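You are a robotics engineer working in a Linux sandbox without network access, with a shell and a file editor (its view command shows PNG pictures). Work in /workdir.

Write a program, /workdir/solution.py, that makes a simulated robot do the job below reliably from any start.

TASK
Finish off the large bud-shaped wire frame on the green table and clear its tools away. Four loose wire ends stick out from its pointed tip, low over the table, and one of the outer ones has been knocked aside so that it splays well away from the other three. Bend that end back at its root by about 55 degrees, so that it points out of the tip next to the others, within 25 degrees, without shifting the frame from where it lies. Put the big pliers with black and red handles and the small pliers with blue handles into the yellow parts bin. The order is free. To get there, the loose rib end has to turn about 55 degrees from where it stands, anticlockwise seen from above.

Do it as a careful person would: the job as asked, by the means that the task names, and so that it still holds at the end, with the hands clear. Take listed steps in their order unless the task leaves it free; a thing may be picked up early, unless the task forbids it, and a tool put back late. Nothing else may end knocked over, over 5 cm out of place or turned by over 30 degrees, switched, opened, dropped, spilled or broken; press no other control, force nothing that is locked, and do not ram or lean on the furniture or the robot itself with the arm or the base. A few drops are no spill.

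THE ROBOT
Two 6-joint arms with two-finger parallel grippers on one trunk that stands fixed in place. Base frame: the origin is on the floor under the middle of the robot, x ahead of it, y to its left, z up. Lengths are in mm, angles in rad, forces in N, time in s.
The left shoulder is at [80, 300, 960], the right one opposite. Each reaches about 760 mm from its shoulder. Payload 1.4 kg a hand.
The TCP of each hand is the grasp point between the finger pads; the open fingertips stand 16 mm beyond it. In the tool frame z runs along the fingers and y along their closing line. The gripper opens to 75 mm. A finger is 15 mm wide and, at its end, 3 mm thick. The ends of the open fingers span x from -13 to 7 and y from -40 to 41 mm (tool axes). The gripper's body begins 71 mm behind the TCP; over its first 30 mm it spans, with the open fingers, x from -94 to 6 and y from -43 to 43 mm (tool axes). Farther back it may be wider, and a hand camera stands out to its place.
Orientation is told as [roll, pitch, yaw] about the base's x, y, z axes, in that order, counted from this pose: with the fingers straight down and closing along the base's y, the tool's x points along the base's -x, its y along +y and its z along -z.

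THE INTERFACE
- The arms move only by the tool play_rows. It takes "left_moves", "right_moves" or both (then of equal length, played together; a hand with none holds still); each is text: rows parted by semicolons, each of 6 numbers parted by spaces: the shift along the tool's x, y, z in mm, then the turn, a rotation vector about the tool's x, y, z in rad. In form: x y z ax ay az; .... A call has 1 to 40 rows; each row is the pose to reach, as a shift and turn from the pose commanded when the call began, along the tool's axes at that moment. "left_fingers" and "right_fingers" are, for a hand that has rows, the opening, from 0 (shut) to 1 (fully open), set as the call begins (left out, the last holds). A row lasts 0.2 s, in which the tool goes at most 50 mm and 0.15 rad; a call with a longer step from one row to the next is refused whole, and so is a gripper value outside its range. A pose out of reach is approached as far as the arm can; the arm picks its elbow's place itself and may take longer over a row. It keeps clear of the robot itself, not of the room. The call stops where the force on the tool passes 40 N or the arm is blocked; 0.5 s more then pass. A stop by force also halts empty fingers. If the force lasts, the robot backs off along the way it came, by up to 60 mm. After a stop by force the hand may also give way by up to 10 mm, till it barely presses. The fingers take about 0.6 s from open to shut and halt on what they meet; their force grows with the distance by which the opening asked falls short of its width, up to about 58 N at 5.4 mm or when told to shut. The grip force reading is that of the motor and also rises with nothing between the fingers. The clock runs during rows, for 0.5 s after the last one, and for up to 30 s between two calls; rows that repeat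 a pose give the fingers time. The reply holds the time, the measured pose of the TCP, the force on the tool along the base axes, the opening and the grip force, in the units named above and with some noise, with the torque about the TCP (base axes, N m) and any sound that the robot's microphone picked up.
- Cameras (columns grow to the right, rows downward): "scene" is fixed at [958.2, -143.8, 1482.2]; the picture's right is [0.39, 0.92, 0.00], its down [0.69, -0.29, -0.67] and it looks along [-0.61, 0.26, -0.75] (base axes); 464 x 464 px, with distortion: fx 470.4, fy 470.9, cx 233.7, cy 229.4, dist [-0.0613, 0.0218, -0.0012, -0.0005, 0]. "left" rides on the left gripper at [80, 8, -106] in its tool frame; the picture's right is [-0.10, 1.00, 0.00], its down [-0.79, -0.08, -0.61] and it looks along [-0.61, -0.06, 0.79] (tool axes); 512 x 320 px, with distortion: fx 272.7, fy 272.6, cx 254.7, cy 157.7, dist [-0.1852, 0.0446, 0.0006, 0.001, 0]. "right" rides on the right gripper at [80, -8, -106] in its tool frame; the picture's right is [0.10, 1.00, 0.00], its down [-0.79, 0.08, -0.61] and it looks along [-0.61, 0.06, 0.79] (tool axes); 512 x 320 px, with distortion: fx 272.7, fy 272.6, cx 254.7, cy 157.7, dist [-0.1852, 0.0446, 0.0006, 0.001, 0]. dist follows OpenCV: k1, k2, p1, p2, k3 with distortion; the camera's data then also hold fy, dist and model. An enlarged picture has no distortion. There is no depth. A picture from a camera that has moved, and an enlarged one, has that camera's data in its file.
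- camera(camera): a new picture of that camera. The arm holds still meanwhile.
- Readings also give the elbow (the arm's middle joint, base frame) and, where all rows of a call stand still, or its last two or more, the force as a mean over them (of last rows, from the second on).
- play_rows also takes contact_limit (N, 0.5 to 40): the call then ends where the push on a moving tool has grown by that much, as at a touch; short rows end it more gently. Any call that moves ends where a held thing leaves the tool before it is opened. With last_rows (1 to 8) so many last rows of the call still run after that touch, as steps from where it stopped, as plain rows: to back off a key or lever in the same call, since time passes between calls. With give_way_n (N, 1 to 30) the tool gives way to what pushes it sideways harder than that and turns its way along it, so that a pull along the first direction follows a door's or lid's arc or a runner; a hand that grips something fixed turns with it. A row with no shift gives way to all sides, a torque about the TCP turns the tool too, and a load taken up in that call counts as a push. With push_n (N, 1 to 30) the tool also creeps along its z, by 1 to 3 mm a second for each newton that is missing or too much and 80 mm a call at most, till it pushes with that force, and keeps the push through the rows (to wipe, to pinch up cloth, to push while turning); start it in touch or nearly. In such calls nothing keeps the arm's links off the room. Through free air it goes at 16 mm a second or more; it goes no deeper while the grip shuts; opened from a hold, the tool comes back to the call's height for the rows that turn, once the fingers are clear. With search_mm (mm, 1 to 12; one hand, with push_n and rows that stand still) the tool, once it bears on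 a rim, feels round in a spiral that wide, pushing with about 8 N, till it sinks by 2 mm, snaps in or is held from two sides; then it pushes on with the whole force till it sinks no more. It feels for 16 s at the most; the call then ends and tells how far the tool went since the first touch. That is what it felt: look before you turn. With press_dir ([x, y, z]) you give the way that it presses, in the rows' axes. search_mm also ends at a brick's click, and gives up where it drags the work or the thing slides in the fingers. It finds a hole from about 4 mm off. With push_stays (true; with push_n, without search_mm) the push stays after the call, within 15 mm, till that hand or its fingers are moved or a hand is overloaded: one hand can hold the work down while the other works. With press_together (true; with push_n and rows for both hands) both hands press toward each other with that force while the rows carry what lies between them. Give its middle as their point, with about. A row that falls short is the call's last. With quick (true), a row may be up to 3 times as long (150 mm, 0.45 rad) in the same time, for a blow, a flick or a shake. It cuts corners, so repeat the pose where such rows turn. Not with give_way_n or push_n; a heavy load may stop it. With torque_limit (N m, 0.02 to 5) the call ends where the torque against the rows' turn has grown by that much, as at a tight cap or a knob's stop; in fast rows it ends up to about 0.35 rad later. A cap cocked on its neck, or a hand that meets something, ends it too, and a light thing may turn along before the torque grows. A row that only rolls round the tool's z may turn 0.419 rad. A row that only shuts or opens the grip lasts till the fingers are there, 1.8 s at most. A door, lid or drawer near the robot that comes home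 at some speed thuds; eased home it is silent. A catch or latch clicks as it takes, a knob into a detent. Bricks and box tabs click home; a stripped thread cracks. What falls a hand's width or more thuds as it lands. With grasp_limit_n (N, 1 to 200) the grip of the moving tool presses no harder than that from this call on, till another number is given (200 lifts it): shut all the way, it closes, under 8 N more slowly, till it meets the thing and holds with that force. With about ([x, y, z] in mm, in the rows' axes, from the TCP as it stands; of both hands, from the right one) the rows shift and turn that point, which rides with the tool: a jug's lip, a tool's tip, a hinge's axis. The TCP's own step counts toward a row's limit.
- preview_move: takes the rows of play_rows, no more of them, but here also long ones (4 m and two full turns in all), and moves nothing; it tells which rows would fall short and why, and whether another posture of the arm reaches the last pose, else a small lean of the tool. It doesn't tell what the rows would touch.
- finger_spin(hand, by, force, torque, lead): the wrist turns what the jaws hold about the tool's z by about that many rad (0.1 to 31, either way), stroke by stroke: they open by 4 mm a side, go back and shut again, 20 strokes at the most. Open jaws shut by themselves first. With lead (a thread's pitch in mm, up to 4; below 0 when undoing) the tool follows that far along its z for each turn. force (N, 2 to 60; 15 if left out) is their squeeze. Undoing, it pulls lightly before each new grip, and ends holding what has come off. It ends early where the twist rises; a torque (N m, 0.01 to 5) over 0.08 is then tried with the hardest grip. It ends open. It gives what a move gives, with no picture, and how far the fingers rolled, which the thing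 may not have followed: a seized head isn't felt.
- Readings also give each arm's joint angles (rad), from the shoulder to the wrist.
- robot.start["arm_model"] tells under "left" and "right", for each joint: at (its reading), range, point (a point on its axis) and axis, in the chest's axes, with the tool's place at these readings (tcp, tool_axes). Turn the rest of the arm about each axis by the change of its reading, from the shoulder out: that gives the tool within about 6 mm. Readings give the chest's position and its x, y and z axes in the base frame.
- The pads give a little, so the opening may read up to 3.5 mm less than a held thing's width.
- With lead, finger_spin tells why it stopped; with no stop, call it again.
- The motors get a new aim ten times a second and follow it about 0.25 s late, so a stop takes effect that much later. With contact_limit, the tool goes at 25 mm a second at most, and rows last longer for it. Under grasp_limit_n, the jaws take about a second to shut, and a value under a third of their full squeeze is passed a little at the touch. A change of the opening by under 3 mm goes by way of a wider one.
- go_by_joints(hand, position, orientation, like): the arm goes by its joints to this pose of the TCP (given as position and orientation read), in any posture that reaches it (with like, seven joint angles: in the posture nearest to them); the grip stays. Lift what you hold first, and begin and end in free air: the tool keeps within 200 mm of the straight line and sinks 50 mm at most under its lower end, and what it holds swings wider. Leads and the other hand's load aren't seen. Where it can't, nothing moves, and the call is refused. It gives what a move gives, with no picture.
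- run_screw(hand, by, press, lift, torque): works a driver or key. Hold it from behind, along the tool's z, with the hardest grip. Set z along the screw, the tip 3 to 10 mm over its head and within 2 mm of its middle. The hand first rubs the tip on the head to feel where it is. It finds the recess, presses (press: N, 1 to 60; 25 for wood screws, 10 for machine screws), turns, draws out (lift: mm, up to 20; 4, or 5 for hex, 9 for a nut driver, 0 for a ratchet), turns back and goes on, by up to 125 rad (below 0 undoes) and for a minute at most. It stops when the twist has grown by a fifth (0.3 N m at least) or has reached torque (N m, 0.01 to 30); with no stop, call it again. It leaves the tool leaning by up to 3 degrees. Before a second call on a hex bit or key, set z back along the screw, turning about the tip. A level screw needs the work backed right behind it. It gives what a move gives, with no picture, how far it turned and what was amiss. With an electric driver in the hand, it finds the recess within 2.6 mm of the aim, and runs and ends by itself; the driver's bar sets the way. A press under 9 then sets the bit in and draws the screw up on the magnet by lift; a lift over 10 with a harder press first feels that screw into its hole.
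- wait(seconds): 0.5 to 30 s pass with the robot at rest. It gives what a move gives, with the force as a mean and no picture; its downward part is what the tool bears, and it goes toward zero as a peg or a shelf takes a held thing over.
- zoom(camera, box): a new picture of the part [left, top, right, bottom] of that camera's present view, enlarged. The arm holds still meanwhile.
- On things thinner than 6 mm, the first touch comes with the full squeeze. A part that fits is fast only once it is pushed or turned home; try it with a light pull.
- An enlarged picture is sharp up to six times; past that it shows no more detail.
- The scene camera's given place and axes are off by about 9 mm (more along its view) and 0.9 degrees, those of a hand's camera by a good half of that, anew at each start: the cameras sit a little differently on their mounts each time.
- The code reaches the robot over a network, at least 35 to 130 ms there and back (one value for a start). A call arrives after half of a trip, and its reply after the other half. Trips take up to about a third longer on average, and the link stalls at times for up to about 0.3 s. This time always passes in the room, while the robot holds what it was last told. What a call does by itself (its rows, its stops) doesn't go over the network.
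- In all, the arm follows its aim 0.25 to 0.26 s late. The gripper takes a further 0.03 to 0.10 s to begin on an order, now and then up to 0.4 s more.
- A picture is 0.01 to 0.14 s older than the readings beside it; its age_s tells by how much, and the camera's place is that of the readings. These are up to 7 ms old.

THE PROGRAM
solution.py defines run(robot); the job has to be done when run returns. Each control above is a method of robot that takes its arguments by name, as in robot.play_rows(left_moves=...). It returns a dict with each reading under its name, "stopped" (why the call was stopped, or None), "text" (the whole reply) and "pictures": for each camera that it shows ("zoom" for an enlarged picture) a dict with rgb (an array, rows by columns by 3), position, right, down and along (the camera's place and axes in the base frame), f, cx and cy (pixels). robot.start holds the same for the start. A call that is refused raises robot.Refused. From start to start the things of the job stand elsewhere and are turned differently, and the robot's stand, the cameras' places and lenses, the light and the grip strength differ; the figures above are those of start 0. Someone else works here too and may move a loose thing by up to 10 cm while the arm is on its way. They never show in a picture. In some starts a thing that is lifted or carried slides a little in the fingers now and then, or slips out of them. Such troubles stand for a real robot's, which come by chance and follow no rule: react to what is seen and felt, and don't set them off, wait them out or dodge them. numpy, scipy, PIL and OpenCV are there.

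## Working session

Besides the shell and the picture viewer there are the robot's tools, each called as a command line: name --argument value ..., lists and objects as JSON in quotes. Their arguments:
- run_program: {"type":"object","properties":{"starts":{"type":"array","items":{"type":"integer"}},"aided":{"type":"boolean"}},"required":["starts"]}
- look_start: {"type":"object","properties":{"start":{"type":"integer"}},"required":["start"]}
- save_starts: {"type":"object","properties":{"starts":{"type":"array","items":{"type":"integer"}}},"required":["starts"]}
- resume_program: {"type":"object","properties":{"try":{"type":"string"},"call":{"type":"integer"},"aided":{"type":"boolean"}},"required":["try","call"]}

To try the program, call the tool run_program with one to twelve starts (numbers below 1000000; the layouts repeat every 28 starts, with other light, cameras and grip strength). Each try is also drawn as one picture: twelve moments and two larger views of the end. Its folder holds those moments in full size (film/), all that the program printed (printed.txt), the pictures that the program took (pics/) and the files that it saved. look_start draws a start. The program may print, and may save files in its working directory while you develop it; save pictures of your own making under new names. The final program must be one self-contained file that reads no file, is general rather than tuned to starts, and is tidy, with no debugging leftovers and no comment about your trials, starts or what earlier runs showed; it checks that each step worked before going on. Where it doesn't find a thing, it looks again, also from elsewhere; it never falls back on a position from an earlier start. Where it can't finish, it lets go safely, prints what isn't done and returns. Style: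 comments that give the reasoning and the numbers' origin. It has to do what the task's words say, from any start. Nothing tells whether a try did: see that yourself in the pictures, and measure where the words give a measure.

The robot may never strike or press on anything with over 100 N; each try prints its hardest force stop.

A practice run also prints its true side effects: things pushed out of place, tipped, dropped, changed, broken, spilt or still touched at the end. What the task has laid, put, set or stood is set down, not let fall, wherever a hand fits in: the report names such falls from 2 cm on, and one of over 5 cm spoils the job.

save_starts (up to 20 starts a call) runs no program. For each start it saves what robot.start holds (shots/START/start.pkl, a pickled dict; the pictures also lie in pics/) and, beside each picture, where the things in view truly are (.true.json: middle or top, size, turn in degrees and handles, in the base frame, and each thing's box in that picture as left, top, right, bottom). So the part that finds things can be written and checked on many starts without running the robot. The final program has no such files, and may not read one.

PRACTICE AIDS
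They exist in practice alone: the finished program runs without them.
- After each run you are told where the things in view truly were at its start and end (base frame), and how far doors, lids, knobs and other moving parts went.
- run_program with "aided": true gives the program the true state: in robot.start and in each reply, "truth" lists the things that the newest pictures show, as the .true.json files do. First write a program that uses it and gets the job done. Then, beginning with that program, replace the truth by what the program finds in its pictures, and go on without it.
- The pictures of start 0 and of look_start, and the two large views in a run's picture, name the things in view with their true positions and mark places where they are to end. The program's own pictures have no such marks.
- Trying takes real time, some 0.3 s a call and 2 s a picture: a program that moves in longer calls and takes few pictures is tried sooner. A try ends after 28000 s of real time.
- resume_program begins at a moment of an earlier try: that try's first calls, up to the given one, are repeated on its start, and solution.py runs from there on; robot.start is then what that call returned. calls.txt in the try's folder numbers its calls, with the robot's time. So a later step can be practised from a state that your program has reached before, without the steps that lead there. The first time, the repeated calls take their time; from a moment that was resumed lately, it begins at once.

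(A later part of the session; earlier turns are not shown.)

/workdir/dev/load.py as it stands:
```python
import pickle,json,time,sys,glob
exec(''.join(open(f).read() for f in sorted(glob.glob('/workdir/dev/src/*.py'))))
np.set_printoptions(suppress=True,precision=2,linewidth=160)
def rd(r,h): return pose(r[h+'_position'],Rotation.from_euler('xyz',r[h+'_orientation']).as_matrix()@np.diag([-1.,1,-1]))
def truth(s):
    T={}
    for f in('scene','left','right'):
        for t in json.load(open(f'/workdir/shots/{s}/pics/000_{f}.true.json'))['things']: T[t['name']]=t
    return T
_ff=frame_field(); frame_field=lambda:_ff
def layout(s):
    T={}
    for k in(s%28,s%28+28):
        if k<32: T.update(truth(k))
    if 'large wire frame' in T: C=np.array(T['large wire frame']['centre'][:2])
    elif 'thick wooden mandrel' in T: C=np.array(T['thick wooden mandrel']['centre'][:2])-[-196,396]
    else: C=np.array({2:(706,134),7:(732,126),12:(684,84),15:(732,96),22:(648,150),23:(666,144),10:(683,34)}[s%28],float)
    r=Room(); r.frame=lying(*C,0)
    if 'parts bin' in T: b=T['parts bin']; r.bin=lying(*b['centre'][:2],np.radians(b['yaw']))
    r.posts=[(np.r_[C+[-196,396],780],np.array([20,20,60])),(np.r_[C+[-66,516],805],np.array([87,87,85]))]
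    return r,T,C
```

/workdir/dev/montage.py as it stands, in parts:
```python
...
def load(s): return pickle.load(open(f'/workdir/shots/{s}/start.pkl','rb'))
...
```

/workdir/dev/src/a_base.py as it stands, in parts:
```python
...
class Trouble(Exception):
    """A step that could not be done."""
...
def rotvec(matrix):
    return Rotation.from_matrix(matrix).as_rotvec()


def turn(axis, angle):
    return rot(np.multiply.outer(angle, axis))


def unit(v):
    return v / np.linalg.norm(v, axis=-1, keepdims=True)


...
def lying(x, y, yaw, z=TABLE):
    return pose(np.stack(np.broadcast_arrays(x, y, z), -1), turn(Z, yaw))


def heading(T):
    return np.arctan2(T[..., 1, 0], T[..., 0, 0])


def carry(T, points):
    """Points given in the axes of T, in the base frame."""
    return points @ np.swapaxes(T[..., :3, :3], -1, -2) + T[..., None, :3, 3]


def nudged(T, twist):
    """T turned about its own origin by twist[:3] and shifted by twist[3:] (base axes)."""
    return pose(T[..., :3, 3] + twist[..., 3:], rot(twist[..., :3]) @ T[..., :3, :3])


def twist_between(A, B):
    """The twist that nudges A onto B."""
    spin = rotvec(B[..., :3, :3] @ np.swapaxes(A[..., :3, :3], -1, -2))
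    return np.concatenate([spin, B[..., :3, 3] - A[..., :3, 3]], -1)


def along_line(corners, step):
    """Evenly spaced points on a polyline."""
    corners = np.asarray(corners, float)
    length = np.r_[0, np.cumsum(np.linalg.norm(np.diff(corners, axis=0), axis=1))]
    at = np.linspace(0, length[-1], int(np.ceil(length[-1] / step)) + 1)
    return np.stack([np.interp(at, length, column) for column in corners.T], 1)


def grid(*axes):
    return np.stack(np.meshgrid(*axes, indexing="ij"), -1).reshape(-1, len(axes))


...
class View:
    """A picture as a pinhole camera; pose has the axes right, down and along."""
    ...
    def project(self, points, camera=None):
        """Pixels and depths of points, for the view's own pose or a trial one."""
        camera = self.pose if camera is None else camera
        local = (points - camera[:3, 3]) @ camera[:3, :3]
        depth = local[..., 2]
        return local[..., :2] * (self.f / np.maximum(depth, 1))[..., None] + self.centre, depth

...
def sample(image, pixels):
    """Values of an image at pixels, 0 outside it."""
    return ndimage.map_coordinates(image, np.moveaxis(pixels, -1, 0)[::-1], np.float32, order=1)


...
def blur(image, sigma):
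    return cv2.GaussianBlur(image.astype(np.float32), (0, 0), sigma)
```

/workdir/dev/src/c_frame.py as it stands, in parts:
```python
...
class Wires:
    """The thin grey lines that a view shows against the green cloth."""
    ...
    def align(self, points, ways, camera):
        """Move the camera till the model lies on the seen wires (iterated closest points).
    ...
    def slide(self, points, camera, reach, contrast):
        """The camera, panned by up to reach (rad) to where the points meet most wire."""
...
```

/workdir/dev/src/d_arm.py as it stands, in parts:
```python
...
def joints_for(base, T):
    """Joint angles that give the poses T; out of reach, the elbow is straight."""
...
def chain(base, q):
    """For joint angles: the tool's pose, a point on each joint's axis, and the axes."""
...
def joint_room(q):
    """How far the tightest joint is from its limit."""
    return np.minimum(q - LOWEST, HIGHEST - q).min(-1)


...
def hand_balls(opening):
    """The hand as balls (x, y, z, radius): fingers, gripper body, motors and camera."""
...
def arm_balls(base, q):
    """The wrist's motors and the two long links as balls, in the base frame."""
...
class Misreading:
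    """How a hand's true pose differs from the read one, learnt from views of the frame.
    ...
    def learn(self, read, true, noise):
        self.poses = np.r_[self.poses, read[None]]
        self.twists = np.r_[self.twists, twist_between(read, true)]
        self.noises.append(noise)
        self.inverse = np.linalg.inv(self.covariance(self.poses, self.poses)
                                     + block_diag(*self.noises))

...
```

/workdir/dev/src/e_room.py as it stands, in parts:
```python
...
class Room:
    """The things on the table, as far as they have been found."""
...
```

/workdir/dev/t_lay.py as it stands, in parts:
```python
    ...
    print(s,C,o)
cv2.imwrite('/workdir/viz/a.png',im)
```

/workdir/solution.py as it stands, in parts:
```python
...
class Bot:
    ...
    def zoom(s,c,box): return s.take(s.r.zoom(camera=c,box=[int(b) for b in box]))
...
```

```bash
cd /workdir/dev; cat > src/f_move.py <<'E'


# ---------------------------------------------------------------- moving an arm

def blend(base, A, B, step=30.0, swivel=0.1):
    """Poses after A up to B: the TCP goes straight, and the tool turns as evenly moving joints
    would turn it, which keeps the wrist within its range."""
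    a, b = joints_for(base, A), joints_for(base, B)
    shift = B[:3, 3] - A[:3, 3]
    count = int(max(np.linalg.norm(shift) / step, np.linalg.norm(b - a) / swivel)) + 1
    share = np.arange(1, count + 1)[:, None] / count
    return pose(A[:3, 3] + share * shift, chain(base, a + share * (b - a))[0][:, :3, :3])


class Arm:
    """One arm with its hand and camera. Poses are true ones unless they are called read."""

    def __init__(self, robot, name, room):
        self.robot, self.name, self.room = robot, name, room
        self.side = 1 if name == "left" else -1
        self.base = np.array([60, 300 * self.side, 0]) + np.array(robot.start["chest position"])
        self.misreading = Misreading(self.base)
        self.reply = robot.start
        self.opening = OPEN
        self.load = np.zeros((0, 4))
        self.fingers = np.eye(4)  # the fingers' true place, in the tool axes that the camera has
        self.backdrop = 0.0
        self.dice = np.random.default_rng(0)

    def reading(self, name):
        return np.array(self.reply[f"{self.name}_{name}"], float)

    @property
    def read_pose(self):
        axes = Rotation.from_euler("xyz", self.reading("orientation")).as_matrix()
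        return pose(self.reading("position"), axes * [-1, 1, -1])

    @property
    def pose(self):
        return self.true(self.read_pose)

    def true(self, read):
        return self.misreading.true(read) @ self.fingers

    def read(self, true):
        return self.misreading.read(true @ np.linalg.inv(self.fingers))

    def reach(self, T):
        return joint_room(joints_for(self.base, self.read(T)))

    def balls(self, T, opening=None):
        """Centres (base frame) and radii of balls that stand for hand, load and arm."""
        hand = np.vstack([hand_balls(self.opening if opening is None else opening), self.load])
        centres, radii = arm_balls(self.base, joints_for(self.base, T))
        return np.concatenate([carry(T, hand[:, :3]), centres], -2), np.r_[hand[:, 3], radii]

    def clearance(self, T, opening=None):
        centres, radii = self.balls(T, opening)
        return (np.minimum(self.room.distance(centres), centres[..., 2] - TABLE) - radii).min(-1)

    def play(self, read_poses, **options):
        """Go through read poses; returns why the arm stopped early, if it did."""
        origin = self.read_pose
        if "opening" in options:
            self.opening = options.pop("opening")
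            options[f"{self.name}_fingers"] = self.opening / OPEN
        # In 20 rows the tool turns by less than a half turn, so rotation vectors stay smooth.
        for first in range(0, len(read_poses), 20):
            rows = np.linalg.inv(origin) @ read_poses[first:first + 20]
            text = "; ".join(" ".join(f"{n:.4f}" for n in row)
                             for row in np.c_[rows[:, :3, 3], rotvec(rows[:, :3, :3])])
            self.reply = self.robot.play_rows(**{f"{self.name}_moves": text}, **options)
            if self.reply["stopped"]:
                return self.reply["stopped"]
            origin = origin @ rows[-1]
        return None

    def glide(self, *goals, step=30.0, **options):
        """Straight through the goals, with no regard to the room, and a last row at rest."""
        stops = [self.read_pose] + [self.read(goal) for goal in goals]
        rows = np.vstack([blend(self.base, a, b, step, step / 300)
                          for a, b in zip(stops, stops[1:])])
        return self.play(np.r_[rows, rows[-1:]], **options)

    def settle(self, goal, within=1.5, tries=4):
        """Friction leaves the arm millimetres off; repeat the remaining step till it is there."""
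        for _ in range(tries):
            off = twist_between(self.pose, goal) * ([100] * 3 + [1] * 3)
            if np.linalg.norm(off[:3]) < 1.5 * within and np.linalg.norm(off[3:]) < within:
                return
            if self.glide(goal, step=10):
                return

    def grip(self, opening, **options):
        return self.play(np.array([self.read_pose] * 3), opening=opening, **options)

    def way_to(self, goal, margin):
        """The shortest of many ways, by up to two stops, that keeps the margin; close to its
        ends it need only be as clear as they are."""
        start = self.pose
        ends = np.array([start, goal])
        clear_ends = self.clearance(ends)
        ways = [[]]
        q = joints_for(self.base, ends)
        for count in [1] * 150 + [2] * 150:
            share = np.sort(self.dice.uniform(0, 1, (count, 1)), 0)
            axes = chain(self.base, q[0] + share * (q[1] - q[0]))[0][:, :3, :3]
            place = start[:3, 3] + share * (goal - start)[:3, 3]
            offset = self.dice.normal([-20, 0, 70], [45, 45, 50], (count, 3))
            ways.append(list(pose(place + offset, axes)))
        ways.sort(key=lambda way: np.linalg.norm(
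            np.diff([T[:3, 3] for T in [start, *way, goal]], axis=0), axis=1).sum())
        best, best_spare = None, -margin / 2
        for way in ways:
            stops = self.read(np.array([start, *way, goal]))
            read = np.vstack([blend(self.base, a, b, 15) for a, b in zip(stops, stops[1:])])
            if joint_room(joints_for(self.base, read)).min() < 0:
                continue
            true = self.true(read)
            gone = np.linalg.norm(true[:, None, :3, 3] - ends[:, :3, 3], axis=-1)
            spare = (self.clearance(true) - np.minimum(
                margin, (0.8 * clear_ends - 2 + 0.2 * gone).min(1))).min()
            if spare > best_spare:
                best, best_spare = way, spare
            if spare >= 0:
                break
        if best is None:
            raise Trouble(f"the {self.name} arm finds no free way")
        return [*best, goal]

    def go(self, goal, margin=30.0, **options):
        stopped = self.glide(*self.way_to(goal, margin), **options)
        if stopped:
            raise Trouble(f"the {self.name} arm was stopped on its way: {stopped}")
E
cat > src/g_see.py <<'E'


# ---------------------------------------------------------------- looking

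def zoomed(robot, camera, wide, points, least):
    """An enlarged view round the points; wide is a picture of that camera where it now is."""
    view = View(wide)
    flat = (view.project(points)[0] - view.centre) / view.f
    squared = np.minimum(dot(flat, flat), 1.5)[:, None]
    k1, k2 = wide["dist"][:2]
    pixels = flat * (1 + k1 * squared + k2 * squared ** 2) * wide["f"] + [wide["cx"], wide["cy"]]
    size = np.array(wide["rgb"].shape[1::-1])
    low, high = np.clip([pixels.min(0), pixels.max(0)], 0, size)
    half = size * np.clip(((high - low) / size).max(), least, 0.98) / 2
    middle = np.clip((low + high) / 2, half, size - half - 1)
    box = [int(n) for n in np.r_[middle - half, middle + half]]
    return View(robot.zoom(camera=camera, box=box)["pictures"]["zoom"])


def frame_wires(frame):
    return carry(frame, WIRE), WIRE_WAY @ frame[:3, :3].T


def find_frame(robot, wide):
    """The frame's pose, and the correction that puts the scene camera right relative to it."""
    view = View(wide)
    wires = Wires(view, 800)
    contrast = wires.contrast(2.5)
    places = grid(np.arange(450, 900, 6), np.arange(-150, 400, 6), [TABLE])
    for yaws in np.radians([0]), np.radians(np.arange(-40, 41, 4)):
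        guesses = []
        for yaw in yaws:
            points = WIRE[::6] @ turn(Z, yaw).T
            score = sample(contrast, view.project(places[:, None] + points)[0]).mean(1)
            for _ in range(5):
                best = places[score.argmax()]
                score[np.linalg.norm(places - best, axis=1) < 15] = -1
                frame = lying(*best[:2], yaw)
                guesses.append((*wires.align(*frame_wires(frame), view.pose)[:2], frame))
        for _, camera, frame in sorted(guesses, key=lambda guess: -guess[0])[:2]:
            close = zoomed(robot, "scene", wide, carry(frame, WIRE), 0.3)
            close_wires = Wires(close, 800)
            lens = np.linalg.inv(view.pose) @ close.pose
            share, camera, _ = close_wires.align(*frame_wires(frame), camera @ lens)
            share, camera, _ = close_wires.align(*frame_wires(frame), camera)
            print("scene share", round(share, 2))
            if share > 0.2:
                # The picture fixes the camera relative to the frame. Of the base frame it says
                # nothing, so keep the camera's given place and heading over the table.
                camera = camera @ np.linalg.inv(lens)
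                back = pose(0 * Z, turn(Z, twist_between(camera, view.pose)[2]))
                back[:2, 3] = (view.pose - back @ camera)[:2, 3]
                return back @ frame, back @ camera @ np.linalg.inv(view.pose)
    return None


class Eye:
    """A hand's camera. Each look at the frame also teaches the arm where it truly is."""

    TIPS = np.array([(4.0, -38.5, 15.0), (4.0, 38.5, 15.0)])  # corners of the open fingers

    def __init__(self, arm):
        self.arm, self.room = arm, arm.room
        self.mount = np.linalg.inv(arm.read_pose) @ View(arm.robot.start["pictures"][arm.name]).pose
        self.colourful = 0.0
        self.fingers_found = False
        self.wide = None

    def placed(self, view):
        """Puts the view where the camera truly is; returns its read pose in the tool's axes."""
        mount = np.linalg.inv(self.arm.read_pose) @ view.pose
        view.pose = self.arm.misreading.true(self.arm.read_pose) @ mount
        return mount

    def look(self, at=None, least=0.3):
        """A view, wide or enlarged round the points at, with its wires if the frame was known."""
        arm = self.arm
        if at is None:
            self.wide = arm.robot.camera(camera=arm.name)["pictures"][arm.name]
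            view = View(self.wide)
            if arm.opening == OPEN:
                self.find_fingers(view)
        else:
            back = arm.read_pose @ np.linalg.inv(arm.misreading.true(arm.read_pose))
            view = zoomed(arm.robot, arm.name, self.wide, carry(back, at), least)
        mount = self.placed(view)
        view.wires = self.register(view)
        if view.wires:
            arm.misreading.learn(arm.read_pose, view.pose @ np.linalg.inv(mount), view.noise)
        return view

    def register(self, view):
        """Lay the frame's model on the view, and so correct the view's pose."""
        points, ways = frame_wires(self.room.frame)
        pixels, depth = view.project(points)
        near = (depth > 50) & (np.abs(pixels - view.centre) < view.centre + 0.1 * view.f).all(1)
        if near.sum() < 200:
            return None
        points, ways, depth = points[near], ways[near], depth[near]
        distance = np.percentile(depth, 30)
        wires = Wires(view, distance)
        doubt = self.arm.misreading.doubt(self.arm.read_pose)
        tilt = np.linalg.norm(doubt[:3])
        reach = min(1.5 * tilt + 1.5 * np.linalg.norm(doubt[3:]) / distance, 0.2)
        contrast = wires.contrast(2.5)
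        sight = unit(points.mean(0) - view.pose[:3, 3])
        results = [wires.align(points, ways, view.pose)]
        for roll in [0] if tilt < 0.03 else np.radians([-6, -4, -2, 0, 2, 4, 6]):
            rolled = nudged(view.pose, np.r_[roll * sight, 0, 0, 0])
            for part in points[depth < 1.2 * distance], points[::2]:
                results.append(wires.align(points, ways, wires.slide(part, rolled, reach, contrast)))
        camera = max(results, key=lambda result: result[0])[1]
        share, camera, information = wires.align(points, ways, camera)
        print("reg %s %.2f" % (self.arm.name[0], share), np.round(twist_between(view.pose, camera) * ([57] * 3 + [1] * 3), 1))
        if share < 0.25:
            return None
        # The same twist, told about the TCP, with 0.1 degrees and 0.5 mm for the model's faults.
        shift = np.eye(6)
        shift[3:, :3] = np.cross(self.arm.pose[:3, 3] - camera[:3, 3], np.eye(3))
        view.noise = (shift @ np.linalg.inv(information + 1e-4 * np.eye(6)) @ shift.T
                      + np.diag([0.002 ** 2] * 3 + [0.5 ** 2] * 3))
        view.pose = camera
        return wires

    def find_fingers(self, view):
        """The camera sits some millimetres off its given place; the fingertips show by how much.
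        They are the pixels that never turn green or yellow, whatever passes behind them."""
        if self.fingers_found:
            return
        image = blur(view.rgb, 0.8)
        self.colourful = np.maximum(self.colourful, (image[..., 1] - image[..., 2]) / (image[..., 1] + 10))
        tips = []
        for tip in self.TIPS:
            (u, v), (root_u, root_v) = view.project(np.array([tip, tip * [1, 1.12, -1.3]]), self.mount)[0].astype(int)
            own = np.median(self.colourful[root_v - 8:root_v + 8, root_u - 8:root_u + 8])
            window = np.s_[v - 45:root_v + 1, u - 60:u + 61]
            grey = (self.colourful[window] < own / 2 + 0.3).astype(np.uint8)
            labels = cv2.connectedComponents(cv2.morphologyEx(grey, cv2.MORPH_OPEN, np.ones((2, 2))))[1]
            rows, columns = np.nonzero(labels == np.bincount(labels[-1], grey[-1]).argmax())
            # A fingertip is a wedge some 12 pixels wide, 12 pixels below its point.
            if rows.min() == 0 or not 6 < (rows == rows.min() + 12).sum() < 20:
                return
            tips.append([columns[rows <= rows.min() + 1].mean() + u - 60, rows.min() + v - 45])
        fit = least_squares(lambda shift: (view.project(self.TIPS + shift, self.mount)[0] - tips).ravel(), np.zeros(3))
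        print("fingers", self.arm.name, np.round(fit.x, 1), np.round(fit.fun, 1))
        if np.abs(fit.fun).max() < 4 and np.linalg.norm(fit.x) < 20:
            self.arm.fingers, self.fingers_found = pose(fit.x), True

    def vantages(self, target, distance, margin, count=3000):
        """Free poses from which the target shows just past the fingertips, the nearest first."""
        arm, dice = self.arm, self.arm.dice
        swing = np.arctan2(*(target - arm.base)[1::-1])
        axes = (turn(Z, dice.normal(swing, 0.4, count)) @ turn(Y, np.pi - dice.uniform(-0.2, 1.3, count))
                @ turn(X, dice.normal(0, 0.3, count)) @ turn(Z, dice.uniform(-1.8, 1.8, count)))
        rays = unit(np.c_[dice.uniform(-0.4, 0.4, count), dice.uniform(-0.35, -0.1, count), np.ones(count)])
        seen = carry(self.mount, rays * dice.uniform(*distance, (count, 1)))
        poses = pose(target - dot(axes, seen[:, None]), axes)
        poses = poses[(arm.reach(poses) > 0.1) & (poses[:, 0, 3] > 230)]
        poses = poses[arm.clearance(poses) > margin]
        travel = joints_for(arm.base, poses) - joints_for(arm.base, arm.pose)
        return poses[np.argsort(np.linalg.norm(travel, axis=1))]
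E
cat > build.sh <<'E'
#!/bin/bash
cd /workdir/dev; cat src/*.py $1 > ../solution.py; python3 -m py_compile ../solution.py && wc -l ../solution.py
E
chmod +x build.sh
cat > x1.py <<'E'

import pickle
np.set_printoptions(suppress=True,precision=1,linewidth=160)
def setup(robot):
    room=Room(); L,R=Arm(robot,'left',room),Arm(robot,'right',room)
    T={t['name']:t for t in robot.start['truth']}
    room.frame,fix=find_frame(robot,robot.start['pictures']['scene'])
    C=np.array(T['large wire frame']['centre'][:2]); d=room.frame[:2,3]-C
    print('frame off',d,np.degrees(heading(room.frame)))
    b=T['parts bin']; room.bin=room.frame@lying(*(b['centre'][:2]-C),np.radians(b['yaw']),0)
    room.posts=[(carry(room.frame,np.array([[-196,396,60.]]))[0],np.array([20,20,60]))]
    return room,L,R,T,C
def hinges(rep):
    return [(t['name'][10:],t['pivot'],t['now']) for t in rep.get('truth',[]) if 'loose' in t['name'] and abs(t['now'])>1]+[(t['centre'],t['yaw']) for t in rep.get('truth',[]) if t['name']=='large wire frame']
def run(robot):
    room,L,arm,T,C=setup(robot); eye=Eye(arm)
    tip=carry(room.frame,np.array([[-30,-165,55.]]))[0]
    arm.glide(pose([330,-300,960],arm.pose[:3,:3]))
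    for dist,margin,k in(((380,450),50,0),((280,350),40,-1),((220,280),25,0)):
        V=eye.vantages(tip,dist,margin); print(len(V))
        arm.go(V[k*len(V)//3],margin); eye.look(); eye.look(tip+60*grid([-1,1],[-1,1],[0]),0.4)
    W=along_line(SPLAYED_END,1.0); c=W[66]; way=unit(W[74]-W[58]); push=unit(np.cross(HINGE,c-ROOT))
    up=unit(np.cross(way,push)); B=np.array([np.cross(up,-way),up,-way]).T
    G=grid(np.radians(np.arange(-180,180,5)),np.radians(np.arange(-110,111,5)))
    R=turn(way,G[:,0])@B@turn(Y,G[:,1])
    def at(th,back,R): return room.frame@pose(ROOT+turn(HINGE,th)@(c-ROOT)-R@np.array([-3,0,7+back]),R)
    sc=np.full(len(R),99.)
    for th,back,op in((0,45,22),(0,0,22),(.5,0,8),(1,0,8)):
        P=at(th,back,R); sc=np.minimum(sc,np.where(arm.reach(P)>0.08,arm.clearance(P,op),-99))
    n=sc.argmax(); R=R[n]; print('pose',np.degrees(G[n]),sc[n],'y.push',R[:,1]@push)
    arm.grip(22); arm.go(at(0,45,R),20); arm.settle(at(0,45,R)); eye.look(); v=eye.look(carry(room.frame,SPLAYED_END),0.4); arm.settle(at(0,45,R))
    arm.glide(at(0,0,R),step=10); arm.settle(at(0,0,R)); print('off',twist_between(arm.pose,at(0,0,R))[3:]); eye.look(); eye.look(carry(room.frame,SPLAYED_END),0.3)
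    arm.grip(8)
    for th in(.15,.3,.5,.75,1.0):
        arm.glide(at(th,0,R),step=4)
        u,v=View(robot.start['pictures']['scene']).project(tip[None])[0][0]
        rep=robot.camera(camera='right')
        print(th,twist_between(arm.pose,at(th,0,R))[3:],arm.reading('ft_force'),hinges(rep))
    arm.grip(22); arm.glide(at(1,45,R),step=10); eye.look()
E
./build.sh x1.py
```

```text
839 ../solution.py
```

run_program --starts '[13]' --aided true

```text
start 13: the program ran to its end; ended at 45 s after 38 calls; force stops 0; side effects: none; picture: runs/008_start13/film.png
truly, at the start (base frame, mm): combination pliers middle [277.0, 156.0, 728.0], turned -100.0 degrees; small blue pliers middle [329.0, 348.0, 727.0], turned -150.0 degrees; pliers handle middle [350.0, 331.0, 726.0], turned to 6.0 degrees (shut 0.0, open 32.0); thick wooden mandrel middle [382.0, 480.0, 780.0], turned -180.0 degrees; parts bin middle [292.0, -140.0, 782.0], turned -180.0 degrees; pliers handle middle [305.0, 165.0, 728.0], turned to 1.0 degrees (shut 0.0, open 32.0); upright wire end tip middle [533.0, 513.0, 879.0], turned to -0.0 degrees (shut 0.0, open 178.0); upright wire end middle middle [532.0, 515.0, 851.0], turned to -0.0 degrees (shut 0.0, open 178.0); upright wire end middle [532.0, 516.0, 828.0], turned to -0.0 degrees (shut 0.0, open 178.0); large wire frame middle [578.0, 84.0, 870.0], turned -180.0 degrees; loose rib end middle middle [544.0, -80.0, 770.0], turned to -0.0 degrees (shut 0.0, open 178.0); short hooked wire end middle middle [654.0, 90.0, 988.0], turned to 0.0 degrees (shut 0.0, open 178.0); small started wire frame middle [512.0, 600.0, 770.0], turned 180.0 degrees; short hooked wire end tip middle [665.0, 89.0, 997.0], turned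 to -0.0 degrees (shut 0.0, open 178.0); long hooked wire end middle middle [739.0, 117.0, 955.0], turned to 0.0 degrees (shut 0.0, open 178.0); long hooked wire end tip middle [739.0, 115.0, 963.0], turned to 0.0 degrees (shut 0.0, open 178.0)
truly, at the end (base frame, mm): loose rib end middle [565.0, -73.0, 760.0], turned to 51.6 degrees (shut 0.0, open 178.0); combination pliers middle [277.0, 156.0, 728.0], turned -100.0 degrees; small blue pliers middle [329.0, 348.0, 727.0], turned -150.0 degrees; loose rib end tip middle [580.0, -161.0, 752.0], turned to -0.0 degrees (shut 0.0, open 178.0); loose rib end middle middle [581.0, -123.0, 756.0], turned to -0.0 degrees (shut 0.0, open 178.0); loose rib end tip middle [519.0, -93.0, 780.0], turned to -0.1 degrees (shut 0.0, open 178.0); loose rib end tip middle [614.0, -168.0, 777.0], turned to -0.0 degrees (shut 0.0, open 178.0); loose rib end middle middle [545.0, -82.0, 769.0], turned to -1.1 degrees (shut 0.0, open 178.0); loose rib end middle [584.0, -93.0, 759.0], turned to -0.0 degrees (shut 0.0, open 178.0); loose rib end middle [599.0, -92.0, 766.0], turned to -0.0 degrees (shut 0.0, open 178.0); loose rib end tip middle [640.0, -142.0, 760.0], turned to -0.0 degrees (shut 0.0, open 178.0); loose rib end middle [616.0, -86.0, 761.0], turned to -0.0 degrees (shut 0.0, open 178.0); pliers handle middle [350.0, 331.0, 726.0], turned to 6.0 degrees (shut 0.0, open 32.0); thick wooden mandrel middle [382.0, 480.0, 780.0], turned -180.0 degrees; pliers handle middle [305.0, 165.0, 728.0], turned to 1.0 degrees (shut 0.0, open 32.0); parts bin middle [292.0, -140.0, 782.0], turned -180.0 degrees
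truly, parts that move: pliers handle turns from 0 (shut) to 32 (open) degrees: 6 at the start, 6 to 6 on the way, 6 at the end; pliers handle turns from 0 (shut) to 32 (open) degrees: 1 at the start, 1 to 1 on the way, 1 at the end; upright wire end tip turns from 0 (shut) to 178 (open) degrees: -0 at the start, -0 to -0 on the way, -0 at the end; upright wire end middle turns from 0 (shut) to 178 (open) degrees: -0 at the start, -0 to -0 on the way, -0 at the end; upright wire end turns from 0 (shut) to 178 (open) degrees: -0 at the start, -0 to -0 on the way, -0 at the end; loose rib end middle turns from 0 (shut) to 178 (open) degrees: -0 at the start, -0 to -0 on the way, -0 at the end; short hooked wire end middle turns from 0 (shut) to 178 (open) degrees: 0 at the start, 0 to 0 on the way, 0 at the end; short hooked wire end tip turns from 0 (shut) to 178 (open) degrees: -0 at the start, -0 to -0 on the way, -0 at the end
scene share 0.35
frame off [ 5.3 -4.2] 0.5116412863562744
793
reg r 0.21 [-1.6 -3.8  1.3  5.4 -4.9 -5.8]
340
reg r 0.18 [-1.1 -4.4  1.8 11.3  2.  -4. ]
reg r 0.44 [-1.6 -4.7  1.3  7.5 -0.5  0.2]
179
reg r 0.22 [ 0.8 -0.7 -0.2 -1.1 -5.5 -3.4]
reg r 0.42 [-0.2  0.1 -0.2  0.1 -2.6  1.9]
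pose [55. 50.] 8.383089065551758 y.push -0.8164365926441048
reg r 0.25 [ 0.1 -0.4 -0.6 -2.4 -1.9 -0. ]
reg r 0.43 [-0.8  0.8  0.2  4.2  4.1  0.9]
off [2.7 0.7 4.9]
reg r 0.31 [-0.6  0.2  0.7  2.1  0.4  1.4]
reg r 0.22 [-2.4  1.3 -1.4 11.1 12.5 -0.1]
0.15 [ 4.1 -5.1  0.4] [ 2.6  1.5 -1.1] [('end', [572.0, -71.0, 756.0], 53.4), ('end middle', [557.0, -75.0, 763.0], -1.1), ([578.0, 84.0, 870.0], 180.0)]
0.3 [-2.2  0.1 -8.6] [-3.3  1.1  1. ] [('end', [572.0, -71.0, 756.0], 51.6), ('end middle', [557.0, -75.0, 763.0], -1.1), ([579.0, 84.0, 870.0], -180.0)]
0.5 [-0.6  1.4  0.5] [-5.1 -0.5  1.2] [('end', [572.0, -71.0, 756.0], 51.6), ('end middle', [557.0, -75.0, 763.0], -1.1), ([579.0, 84.0, 870.0], -180.0)]
0.75 [-0.   1.6 -0.2] [-5.9  0.   0.3] [('end', [572.0, -71.0, 756.0], 51.6), ('end middle', [557.0, -75.0, 763.0], -1.1)]
1.0 [-1.1 -0.5  0.4] [-5.9  0.6  1.2] [('end', [572.0, -71.0, 756.0], 51.6), ('end middle', [557.0, -75.0, 763.0], -1.1), ([579.0, 84.0, 870.0], -180.0)]
reg r 0.32 [0.  0.2 0.5 0.1 3.6 0.2]
```

```bash
cd /workdir/runs/008_start13; ls pics/*.png | xargs -n1 basename | tr '\n' ' '; cat > /workdir/dev/mont.py <<'E'
import sys,cv2,numpy as np,glob
d=sys.argv[1]; cols=int(sys.argv[2]); k=float(sys.argv[3]); ims=[]
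for n in sys.argv[4:]:
    f=glob.glob(f'{d}/{n}*')[0] if n.endswith('g') else glob.glob(f'{d}/pics/{int(n):03d}_*.png')[0]
    im=cv2.imread(f); im=cv2.resize(im,(int(512*k),int(320*k))) if im.shape[1]>im.shape[0] else cv2.copyMakeBorder(cv2.resize(im,(int(320*k),)*2),0,0,0,int(512*k)-int(320*k),0)
    cv2.putText(im,n,(3,14),0,.5,(255,255,0)); ims.append(im)
while len(ims)%cols: ims.append(ims[0]*0)
cv2.imwrite('/workdir/viz/a.png',np.vstack([np.hstack(ims[i:i+cols]) for i in range(0,len(ims),cols)]))
E
cut -c1-150 calls.txt | sed -n 10,40p
```

```text
000_left.png 000_right.png 000_scene.png 001_zoom.png 004_right.png 005_zoom.png 008_right.png 009_zoom.png 012_right.png 013_zoom.png 019_right.png 020_zoom.png 027_right.png 028_zoom.png 032_right.png 034_right.png 036_right.png 039_right.png 041_right.png 045_right.png 10 13.0 s camera
11 13.3 s zoom
12 15.6 s play_rows
13 20.2 s play_rows
14 21.0 s play_rows
15 21.9 s play_rows
16 22.0 s camera
17 22.3 s zoom
18 24.4 s play_rows
19 25.6 s play_rows
20 26.5 s play_rows
21 27.5 s play_rows
22 28.5 s play_rows
23 28.6 s camera
24 28.8 s zoom
25 30.3 s play_rows
26 31.6 s play_rows
27 31.7 s camera
28 33.5 s play_rows
29 33.6 s camera
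30 35.6 s play_rows
31 35.7 s camera
32 38.3 s play_rows
33 38.4 s camera
34 41.5 s play_rows
35 41.6 s camera
36 43.0 s play_rows
37 45.0 s play_rows
38 45.1 s camera
```

```bash
cd /workdir; python3 dev/mont.py runs/008_start13 3 1 4 8 13 19 20 27 28 32 34
```

```text
(no output)
```

View /workdir/viz/a.png

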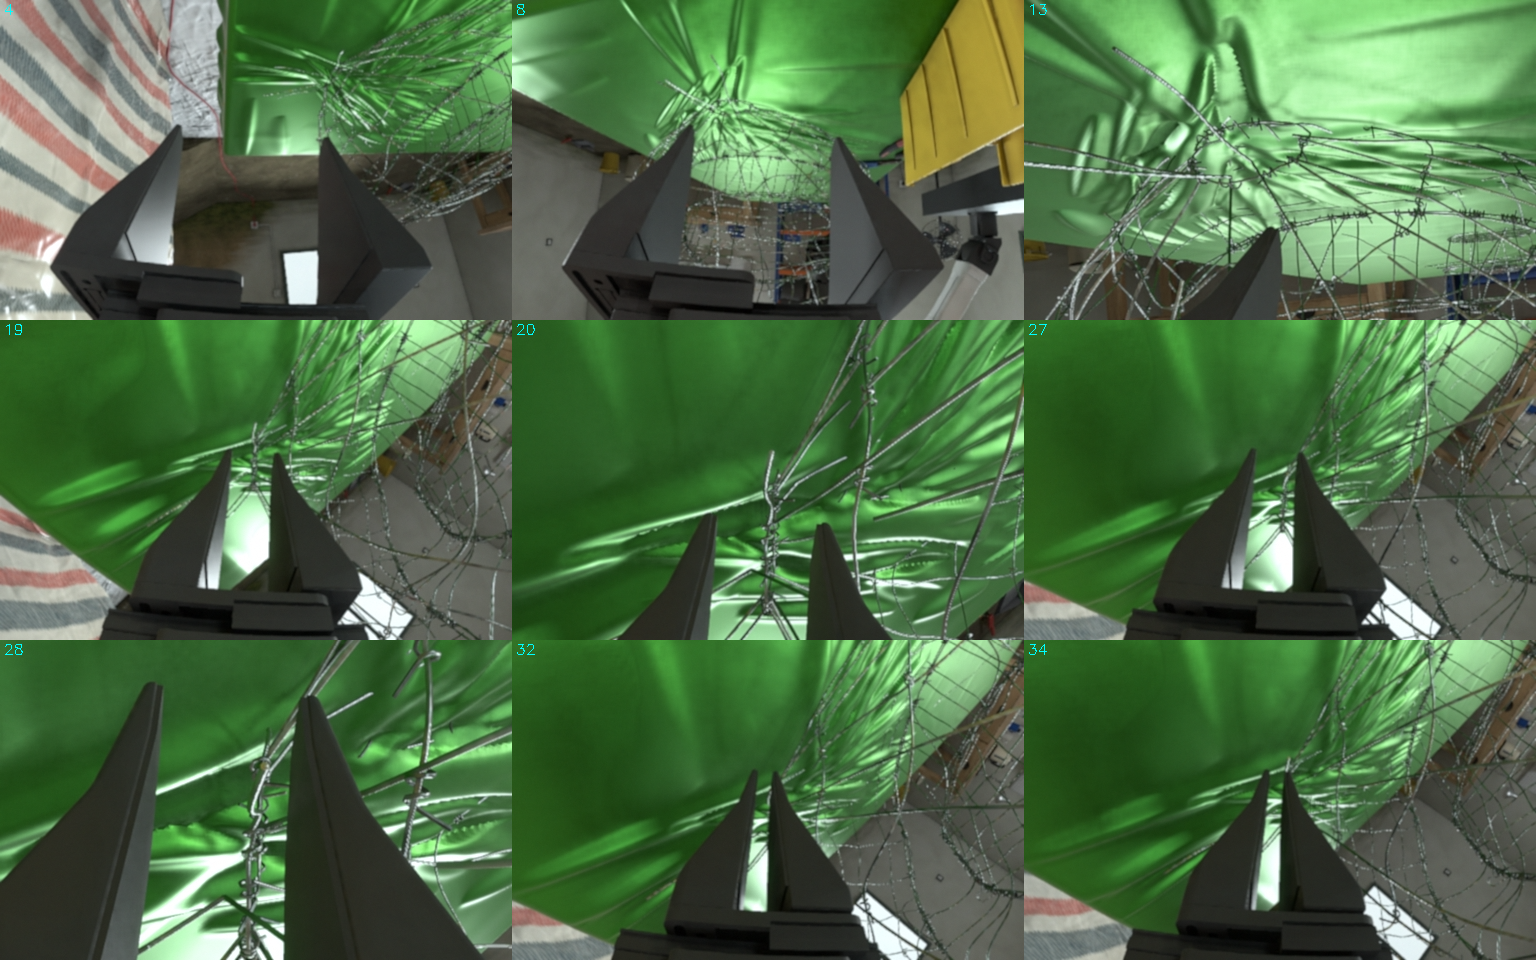

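```bash
cd /workdir/dev; cat > x2.py <<'E'

import pickle
def run(robot):
    room=Room(); arm=Arm(robot,'right',room); aim=arm.read_pose; log=[]; rng=np.random.default_rng(0)
    def to(T,n=None,hold=1):
        nonlocal aim
        P=blend(arm.base,aim,T); P=np.r_[P,P[-1:].repeat(hold,0)]
        rows=np.linalg.inv(aim)@P
        arm.reply=robot.play_rows(right_moves="; ".join(" ".join(f"{n:.5f}" for n in r) for r in np.c_[rows[:,:3,3],rotvec(rows[:,:3,:3])]))
        aim=T; log.append((T,arm.read_pose,arm.reading('joint angles'),arm.reading('ft_force')))
    log.append((aim,aim,arm.reading('joint angles'),arm.reading('ft_force')))
    to(pose([380,-300,950],aim[:3,:3]))
    for q0 in ([-0.05,0.5,1.5,0.9,0,0],[-0.1,0.95,0.9,0.3,0.5,1.2]):
        q0=np.array(q0); print(chain(arm.base,q0)[0][:3,3]); q=q0.copy(); to(chain(arm.base,q)[0])
        for i in range(45):
            q=q0+np.clip((q-q0)*0.8+rng.normal(0,rng.choice([0.004,0.01,0.03]),6),-.06,.06); to(chain(arm.base,q)[0])
            if i%15==14:
                arm.reply=robot.wait(seconds=2); log.append((aim,arm.read_pose,arm.reading('joint angles'),arm.reading('ft_force')))
    pickle.dump(log,open('log.pkl','wb'))
E
python3 -c "
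exec(open('load.py').read())
for q in ([-0.05,0.5,1.5,0.9,0,0],[-0.1,0.95,0.9,0.3,0.5,1.2]): print(chain(np.array([60,-300,960.]),np.array(q))[0][:3,3])"; ./build.sh x2.py
```

```text
[ 468.94 -320.46  900.36]
[ 714.28 -249.5   980.68]
819 ../solution.py
```

run_program --starts '[13,6]' --aided true

```text
start 13: the program ran to its end; ended at 113 s after 99 calls; force stops 0; side effects: none; picture: runs/009_start13/film.png
truly, at the start (base frame, mm): combination pliers middle [277.0, 156.0, 728.0], turned -100.0 degrees; small blue pliers middle [329.0, 348.0, 727.0], turned -150.0 degrees; pliers handle middle [350.0, 331.0, 726.0], turned to 6.0 degrees (shut 0.0, open 32.0); thick wooden mandrel middle [382.0, 480.0, 780.0], turned -180.0 degrees; parts bin middle [292.0, -140.0, 782.0], turned -180.0 degrees; pliers handle middle [305.0, 165.0, 728.0], turned to 1.0 degrees (shut 0.0, open 32.0); upright wire end tip middle [533.0, 513.0, 879.0], turned to -0.0 degrees (shut 0.0, open 178.0); upright wire end middle middle [532.0, 515.0, 851.0], turned to -0.0 degrees (shut 0.0, open 178.0); upright wire end middle [532.0, 516.0, 828.0], turned to -0.0 degrees (shut 0.0, open 178.0); large wire frame middle [578.0, 84.0, 870.0], turned -180.0 degrees; loose rib end middle middle [544.0, -80.0, 770.0], turned to -0.0 degrees (shut 0.0, open 178.0); short hooked wire end middle middle [654.0, 90.0, 988.0], turned to 0.0 degrees (shut 0.0, open 178.0); small started wire frame middle [512.0, 600.0, 770.0], turned 180.0 degrees; short hooked wire end tip middle [665.0, 89.0, 997.0], turned to -0.0 degrees (shut 0.0, open 178.0); long hooked wire end middle middle [739.0, 117.0, 955.0], turned to 0.0 degrees (shut 0.0, open 178.0); long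 hooked wire end tip middle [739.0, 115.0, 963.0], turned to 0.0 degrees (shut 0.0, open 178.0)
truly, at the end (base frame, mm): combination pliers middle [277.0, 156.0, 728.0], turned -100.0 degrees; small blue pliers middle [329.0, 348.0, 727.0], turned -150.0 degrees; pliers handle middle [350.0, 331.0, 726.0], turned to 6.0 degrees (shut 0.0, open 32.0); thick wooden mandrel middle [382.0, 480.0, 780.0], turned -180.0 degrees; pliers handle middle [305.0, 165.0, 728.0], turned to 1.0 degrees (shut 0.0, open 32.0); upright wire end tip middle [533.0, 513.0, 879.0], turned to -0.0 degrees (shut 0.0, open 178.0); upright wire end middle middle [532.0, 515.0, 851.0], turned to -0.0 degrees (shut 0.0, open 178.0); upright wire end middle [532.0, 516.0, 828.0], turned to -0.0 degrees (shut 0.0, open 178.0); large wire frame middle [578.0, 84.0, 870.0], turned -180.0 degrees; loose rib end middle middle [544.0, -80.0, 770.0], turned to -0.0 degrees (shut 0.0, open 178.0); small started wire frame middle [512.0, 600.0, 770.0], turned 180.0 degrees; short hooked wire end middle middle [654.0, 90.0, 988.0], turned to 0.0 degrees (shut 0.0, open 178.0); short hooked wire end tip middle [665.0, 89.0, 997.0], turned to -0.0 degrees (shut 0.0, open 178.0); long hooked wire end tip middle [739.0, 115.0, 963.0], turned to 0.0 degrees (shut 0.0, open 178.0); long hooked wire end middle middle [739.0, 117.0, 955.0], turned to 0.0 degrees (shut 0.0, open 178.0)
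truly, parts that move: pliers handle turns from 0 (shut) to 32 (open) degrees: 6 at the start, 6 to 6 on the way, 6 at the end; pliers handle turns from 0 (shut) to 32 (open) degrees: 1 at the start, 1 to 1 on the way, 1 at the end; upright wire end tip turns from 0 (shut) to 178 (open) degrees: -0 at the start, -0 to -0 on the way, -0 at the end; upright wire end middle turns from 0 (shut) to 178 (open) degrees: -0 at the start, -0 to -0 on the way, -0 at the end; upright wire end turns from 0 (shut) to 178 (open) degrees: -0 at the start, -0 to -0 on the way, -0 at the end; loose rib end middle turns from 0 (shut) to 178 (open) degrees: -0 at the start, -0 to -0 on the way, -0 at the end; short hooked wire end middle turns from 0 (shut) to 178 (open) degrees: 0 at the start, 0 to 0 on the way, 0 at the end; short hooked wire end tip turns from 0 (shut) to 178 (open) degrees: -0 at the start, -0 to -0 on the way, -0 at the end
[ 468.73883677 -320.66399801  900.3564713 ]
[ 714.08104068 -249.69842949  980.68348103]

start 6: the program ran to its end; ended at 115 s after 99 calls; force stops 0; side effects: none; picture: runs/009_start6/film.png
truly, at the start (base frame, mm): combination pliers middle [385.0, 107.0, 728.0], turned -99.0 degrees; scrap tray top [458.0, -140.0, 724.0], turned -180.0 degrees; small blue pliers middle [389.0, 392.0, 727.0], turned 52.0 degrees; pliers handle middle [363.0, 400.0, 726.0], turned to 6.0 degrees (shut 0.0, open 32.0); parts bin middle [458.0, -140.0, 782.0], turned -180.0 degrees; pliers handle middle [412.0, 117.0, 728.0], turned to 1.0 degrees (shut 0.0, open 32.0); thick wooden mandrel middle [548.0, 480.0, 780.0], turned -180.0 degrees; upright wire end middle [594.0, 580.0, 827.0], turned to -0.0 degrees (shut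 0.0, open 178.0); upright wire end tip middle [699.0, 513.0, 879.0], turned to -0.0 degrees (shut 0.0, open 178.0); red lamp cord middle [148.0, -549.0, 1093.0]; large wire frame middle [744.0, 84.0, 870.0], turned -180.0 degrees; small started wire frame middle [678.0, 600.0, 770.0], turned 180.0 degrees
truly, at the end (base frame, mm): combination pliers middle [385.0, 107.0, 728.0], turned -99.0 degrees; scrap tray top [458.0, -140.0, 724.0], turned -180.0 degrees; small blue pliers middle [389.0, 392.0, 727.0], turned 52.0 degrees; pliers handle middle [363.0, 400.0, 726.0], turned to 6.0 degrees (shut 0.0, open 32.0); loose rib end tip middle [780.0, -167.0, 777.0], turned to -0.0 degrees (shut 0.0, open 178.0); pliers handle middle [412.0, 117.0, 728.0], turned to 1.0 degrees (shut 0.0, open 32.0); thick wooden mandrel middle [548.0, 480.0, 780.0], turned -180.0 degrees; parts bin middle [458.0, -140.0, 782.0], turned -180.0 degrees; upright wire end middle [594.0, 580.0, 827.0], turned to -0.0 degrees (shut 0.0, open 178.0); short hooked wire end middle middle [820.0, 90.0, 988.0], turned to 0.0 degrees (shut 0.0, open 178.0); upright wire end tip middle [699.0, 513.0, 879.0], turned to -0.0 degrees (shut 0.0, open 178.0); large wire frame middle [744.0, 84.0, 870.0], turned -180.0 degrees; long hooked wire end tip middle [905.0, 115.0, 963.0], turned to 0.0 degrees (shut 0.0, open 178.0); long hooked wire end middle middle [905.0, 117.0, 955.0], turned to 0.0 degrees (shut 0.0, open 178.0); small started wire frame middle [678.0, 600.0, 770.0], turned 180.0 degrees
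truly, parts that move: pliers handle turns from 0 (shut) to 32 (open) degrees: 6 at the start, 6 to 6 on the way, 6 at the end; pliers handle turns from 0 (shut) to 32 (open) degrees: 1 at the start, 1 to 1 on the way, 1 at the end; upright wire end turns from 0 (shut) to 178 (open) degrees: -0 at the start, -0 to -0 on the way, -0 at the end; upright wire end tip turns from 0 (shut) to 178 (open) degrees: -0 at the start, -0 to -0 on the way, -0 at the end; short hooked wire end middle turns from 0 (shut) to 178 (open) degrees: 0 at the start, 0 to 0 on the way, 0 at the end; long hooked wire end tip turns from 0 (shut) to 178 (open) degrees: 0 at the start, 0 to 0 on the way, 0 at the end; long hooked wire end middle turns from 0 (shut) to 178 (open) degrees: 0 at the start, 0 to 0 on the way, 0 at the end; loose rib end tip turns from 0 (shut) to 178 (open) degrees: -0 at the start, -0 to -0 on the way, -0 at the end
[ 468.93883677 -320.46399801  900.1564713 ]
[ 714.28104068 -249.49842949  980.48348103]
```

```bash
cd /workdir/dev; cat > t_fr.py <<'E'
exec(open('/workdir/dev/load.py').read())
base=np.array([60,-300,960.]); im=np.full((4*200,6*250,3),255,np.uint8)
for r,s in enumerate((13,6)):
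    L=pickle.load(open(f'/workdir/runs/009_start{s}/log.pkl','rb'))
    qc=np.array([joints_for(base,l[0]) for l in L]); qm=np.array([joints_for(base,l[1]) for l in L])
    lag=(qc-qm)*1000; dq=np.diff(qm,axis=0,prepend=qm[:1])*1000
    for k,sl in enumerate((slice(3,50),slice(52,None))):
        o=[]
        for j in range(6):
            ox,oy=j*250+125,(2*r+k)*200+100; cv2.line(im,(ox-110,oy),(ox+110,oy),(200,200,200)); cv2.line(im,(ox,oy-90),(ox,oy+90),(200,200,200))
            for a,b in zip(dq[sl,j],lag[sl,j]): cv2.circle(im,(int(ox+2*a),int(oy-4*b)),2,(0,0,200),-1)
            p,n=lag[sl,j][dq[sl,j]>2],lag[sl,j][dq[sl,j]<-2]
            o.append('%5.1f±%.1f/%5.1f±%.1f'%(p.mean(),p.std(),n.mean(),n.std()))
        print(s,k,' | '.join(o))
    print('creep',[np.round(dq[i],1) for i in range(1,len(L)) if (L[i][0]==L[i-1][0]).all()][:3])
cv2.imwrite('/workdir/viz/a.png',im)
E
python3 t_fr.py
```

```text
13 0   3.4±1.4/ -4.3±1.8 |  10.1±2.6/-10.8±6.9 |   3.3±6.1/ -7.8±5.3 |   2.7±4.3/ -2.8±5.1 |   4.3±2.7/ -3.0±2.8 |   3.6±2.1/ -3.8±2.9
13 1   3.9±1.9/ -2.9±2.0 |   8.5±10.1/ -6.7±9.2 |  -7.9±9.0/ -5.9±9.5 |   5.7±7.9/  5.4±7.6 |   2.9±2.2/ -3.9±3.4 |   4.1±3.3/ -1.9±2.8
creep [array([-0.1,  0.5, -0.3, -0.2, -1.2,  0.9]), array([-0.5,  0.1,  0.2, -0.3,  0.1, -0.5]), array([-0.3, -0.4,  0.5, -0.2,  0.1, -0.2])]
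6 0   0.3±2.0/ -5.0±1.6 |   9.0±4.1/-13.1±2.8 |   1.1±3.2/ -5.4±6.1 |   2.7±4.8/ -2.0±4.6 |   5.4±2.3/ -2.3±2.9 |   2.5±3.6/ -5.9±2.8
6 1   2.5±1.3/ -2.9±1.7 |  16.1±4.9/-13.3±10.4 |  -4.7±6.6/ -5.9±9.9 |   5.2±5.9/ -1.1±6.7 |   4.1±2.6/ -3.2±3.4 |   6.6±3.3/ -2.5±3.1
creep [array([0., 0., 0., 0., 0., 0.]), array([-0.3, -0.4,  0.7, -0.3, -0.4,  1.7]), array([-0. , -0.4,  0.6, -0.2,  0. , -0. ])]
```

View /workdir/viz/a.png

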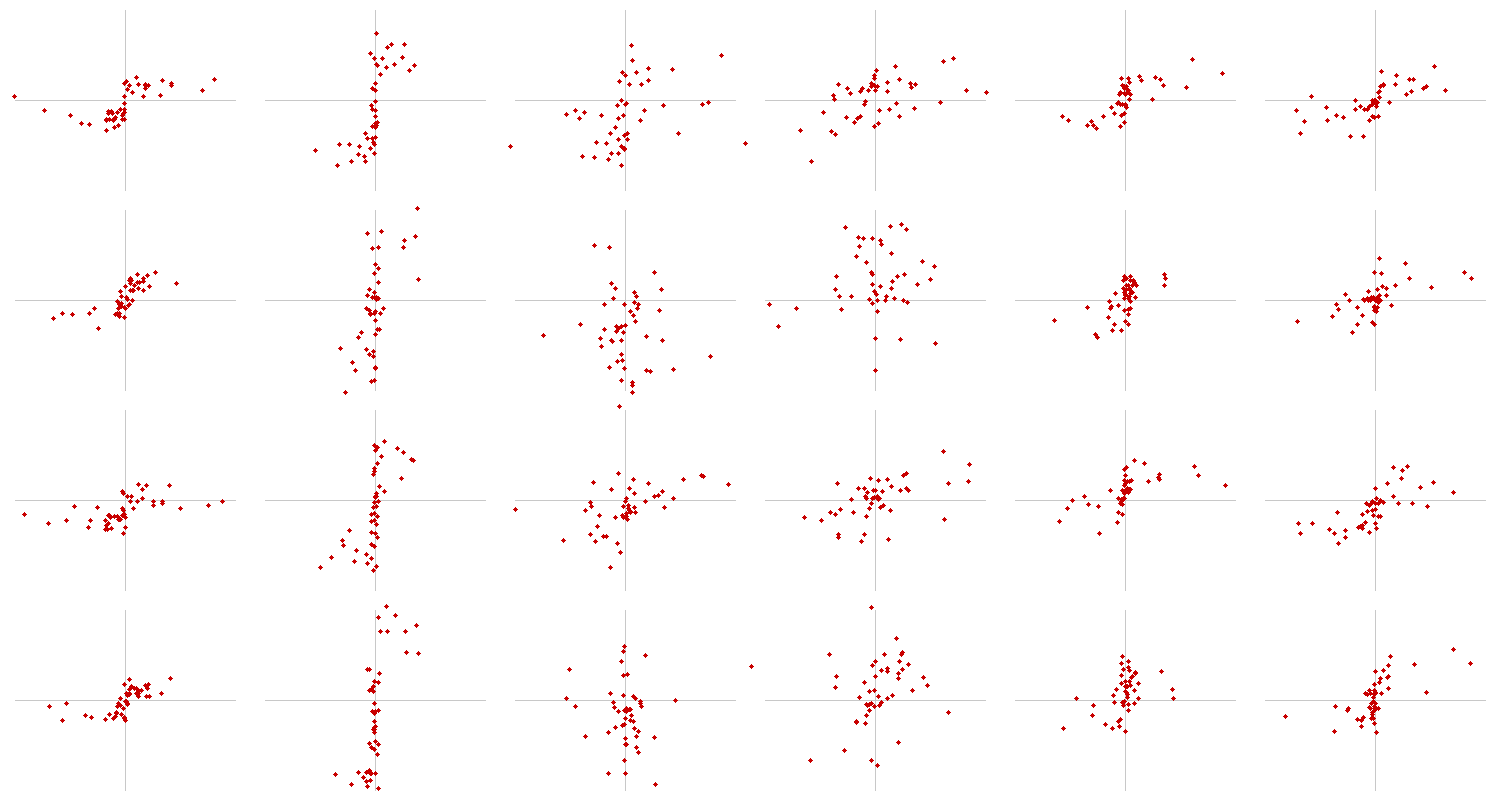

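```bash
cd /workdir/dev; cat > t_fr2.py <<'E'
exec(open('/workdir/dev/load.py').read())
base=np.array([60,-300,960.]); im=np.full((4*220,1500,3),255,np.uint8)
L=pickle.load(open(f'/workdir/runs/009_start6/log.pkl','rb'))
qc=np.array([joints_for(base,l[0]) for l in L]); qm=np.array([joints_for(base,l[1]) for l in L]); qr=np.array([l[2][[0,1,3,4,5,6]] for l in L])
for j in range(4):
    for sl in(slice(2,50),slice(50,None)):
        m=qc[sl,j].mean(); xs=np.arange(len(L))[sl]*15
        for q,c in((qc,(0,0,255)),(qm,(200,200,200)),(qr,(255,0,0))):
            P=np.c_[xs,j*220+110-(q[sl,j]-m)*1600].astype(int); cv2.polylines(im,[P],False,c,1)
            for p in P: cv2.circle(im,p,2,c,-1)
cv2.imwrite('/workdir/viz/a.png',im)
print((qm-qr)[:,:4].std(0)*1000,(qm-qr)[:,:4].mean(0)*1000)
E
python3 t_fr2.py
```

```text
[0.68 1.14 2.08 1.66] [ 0.12 -1.82  2.72 -1.27]
```

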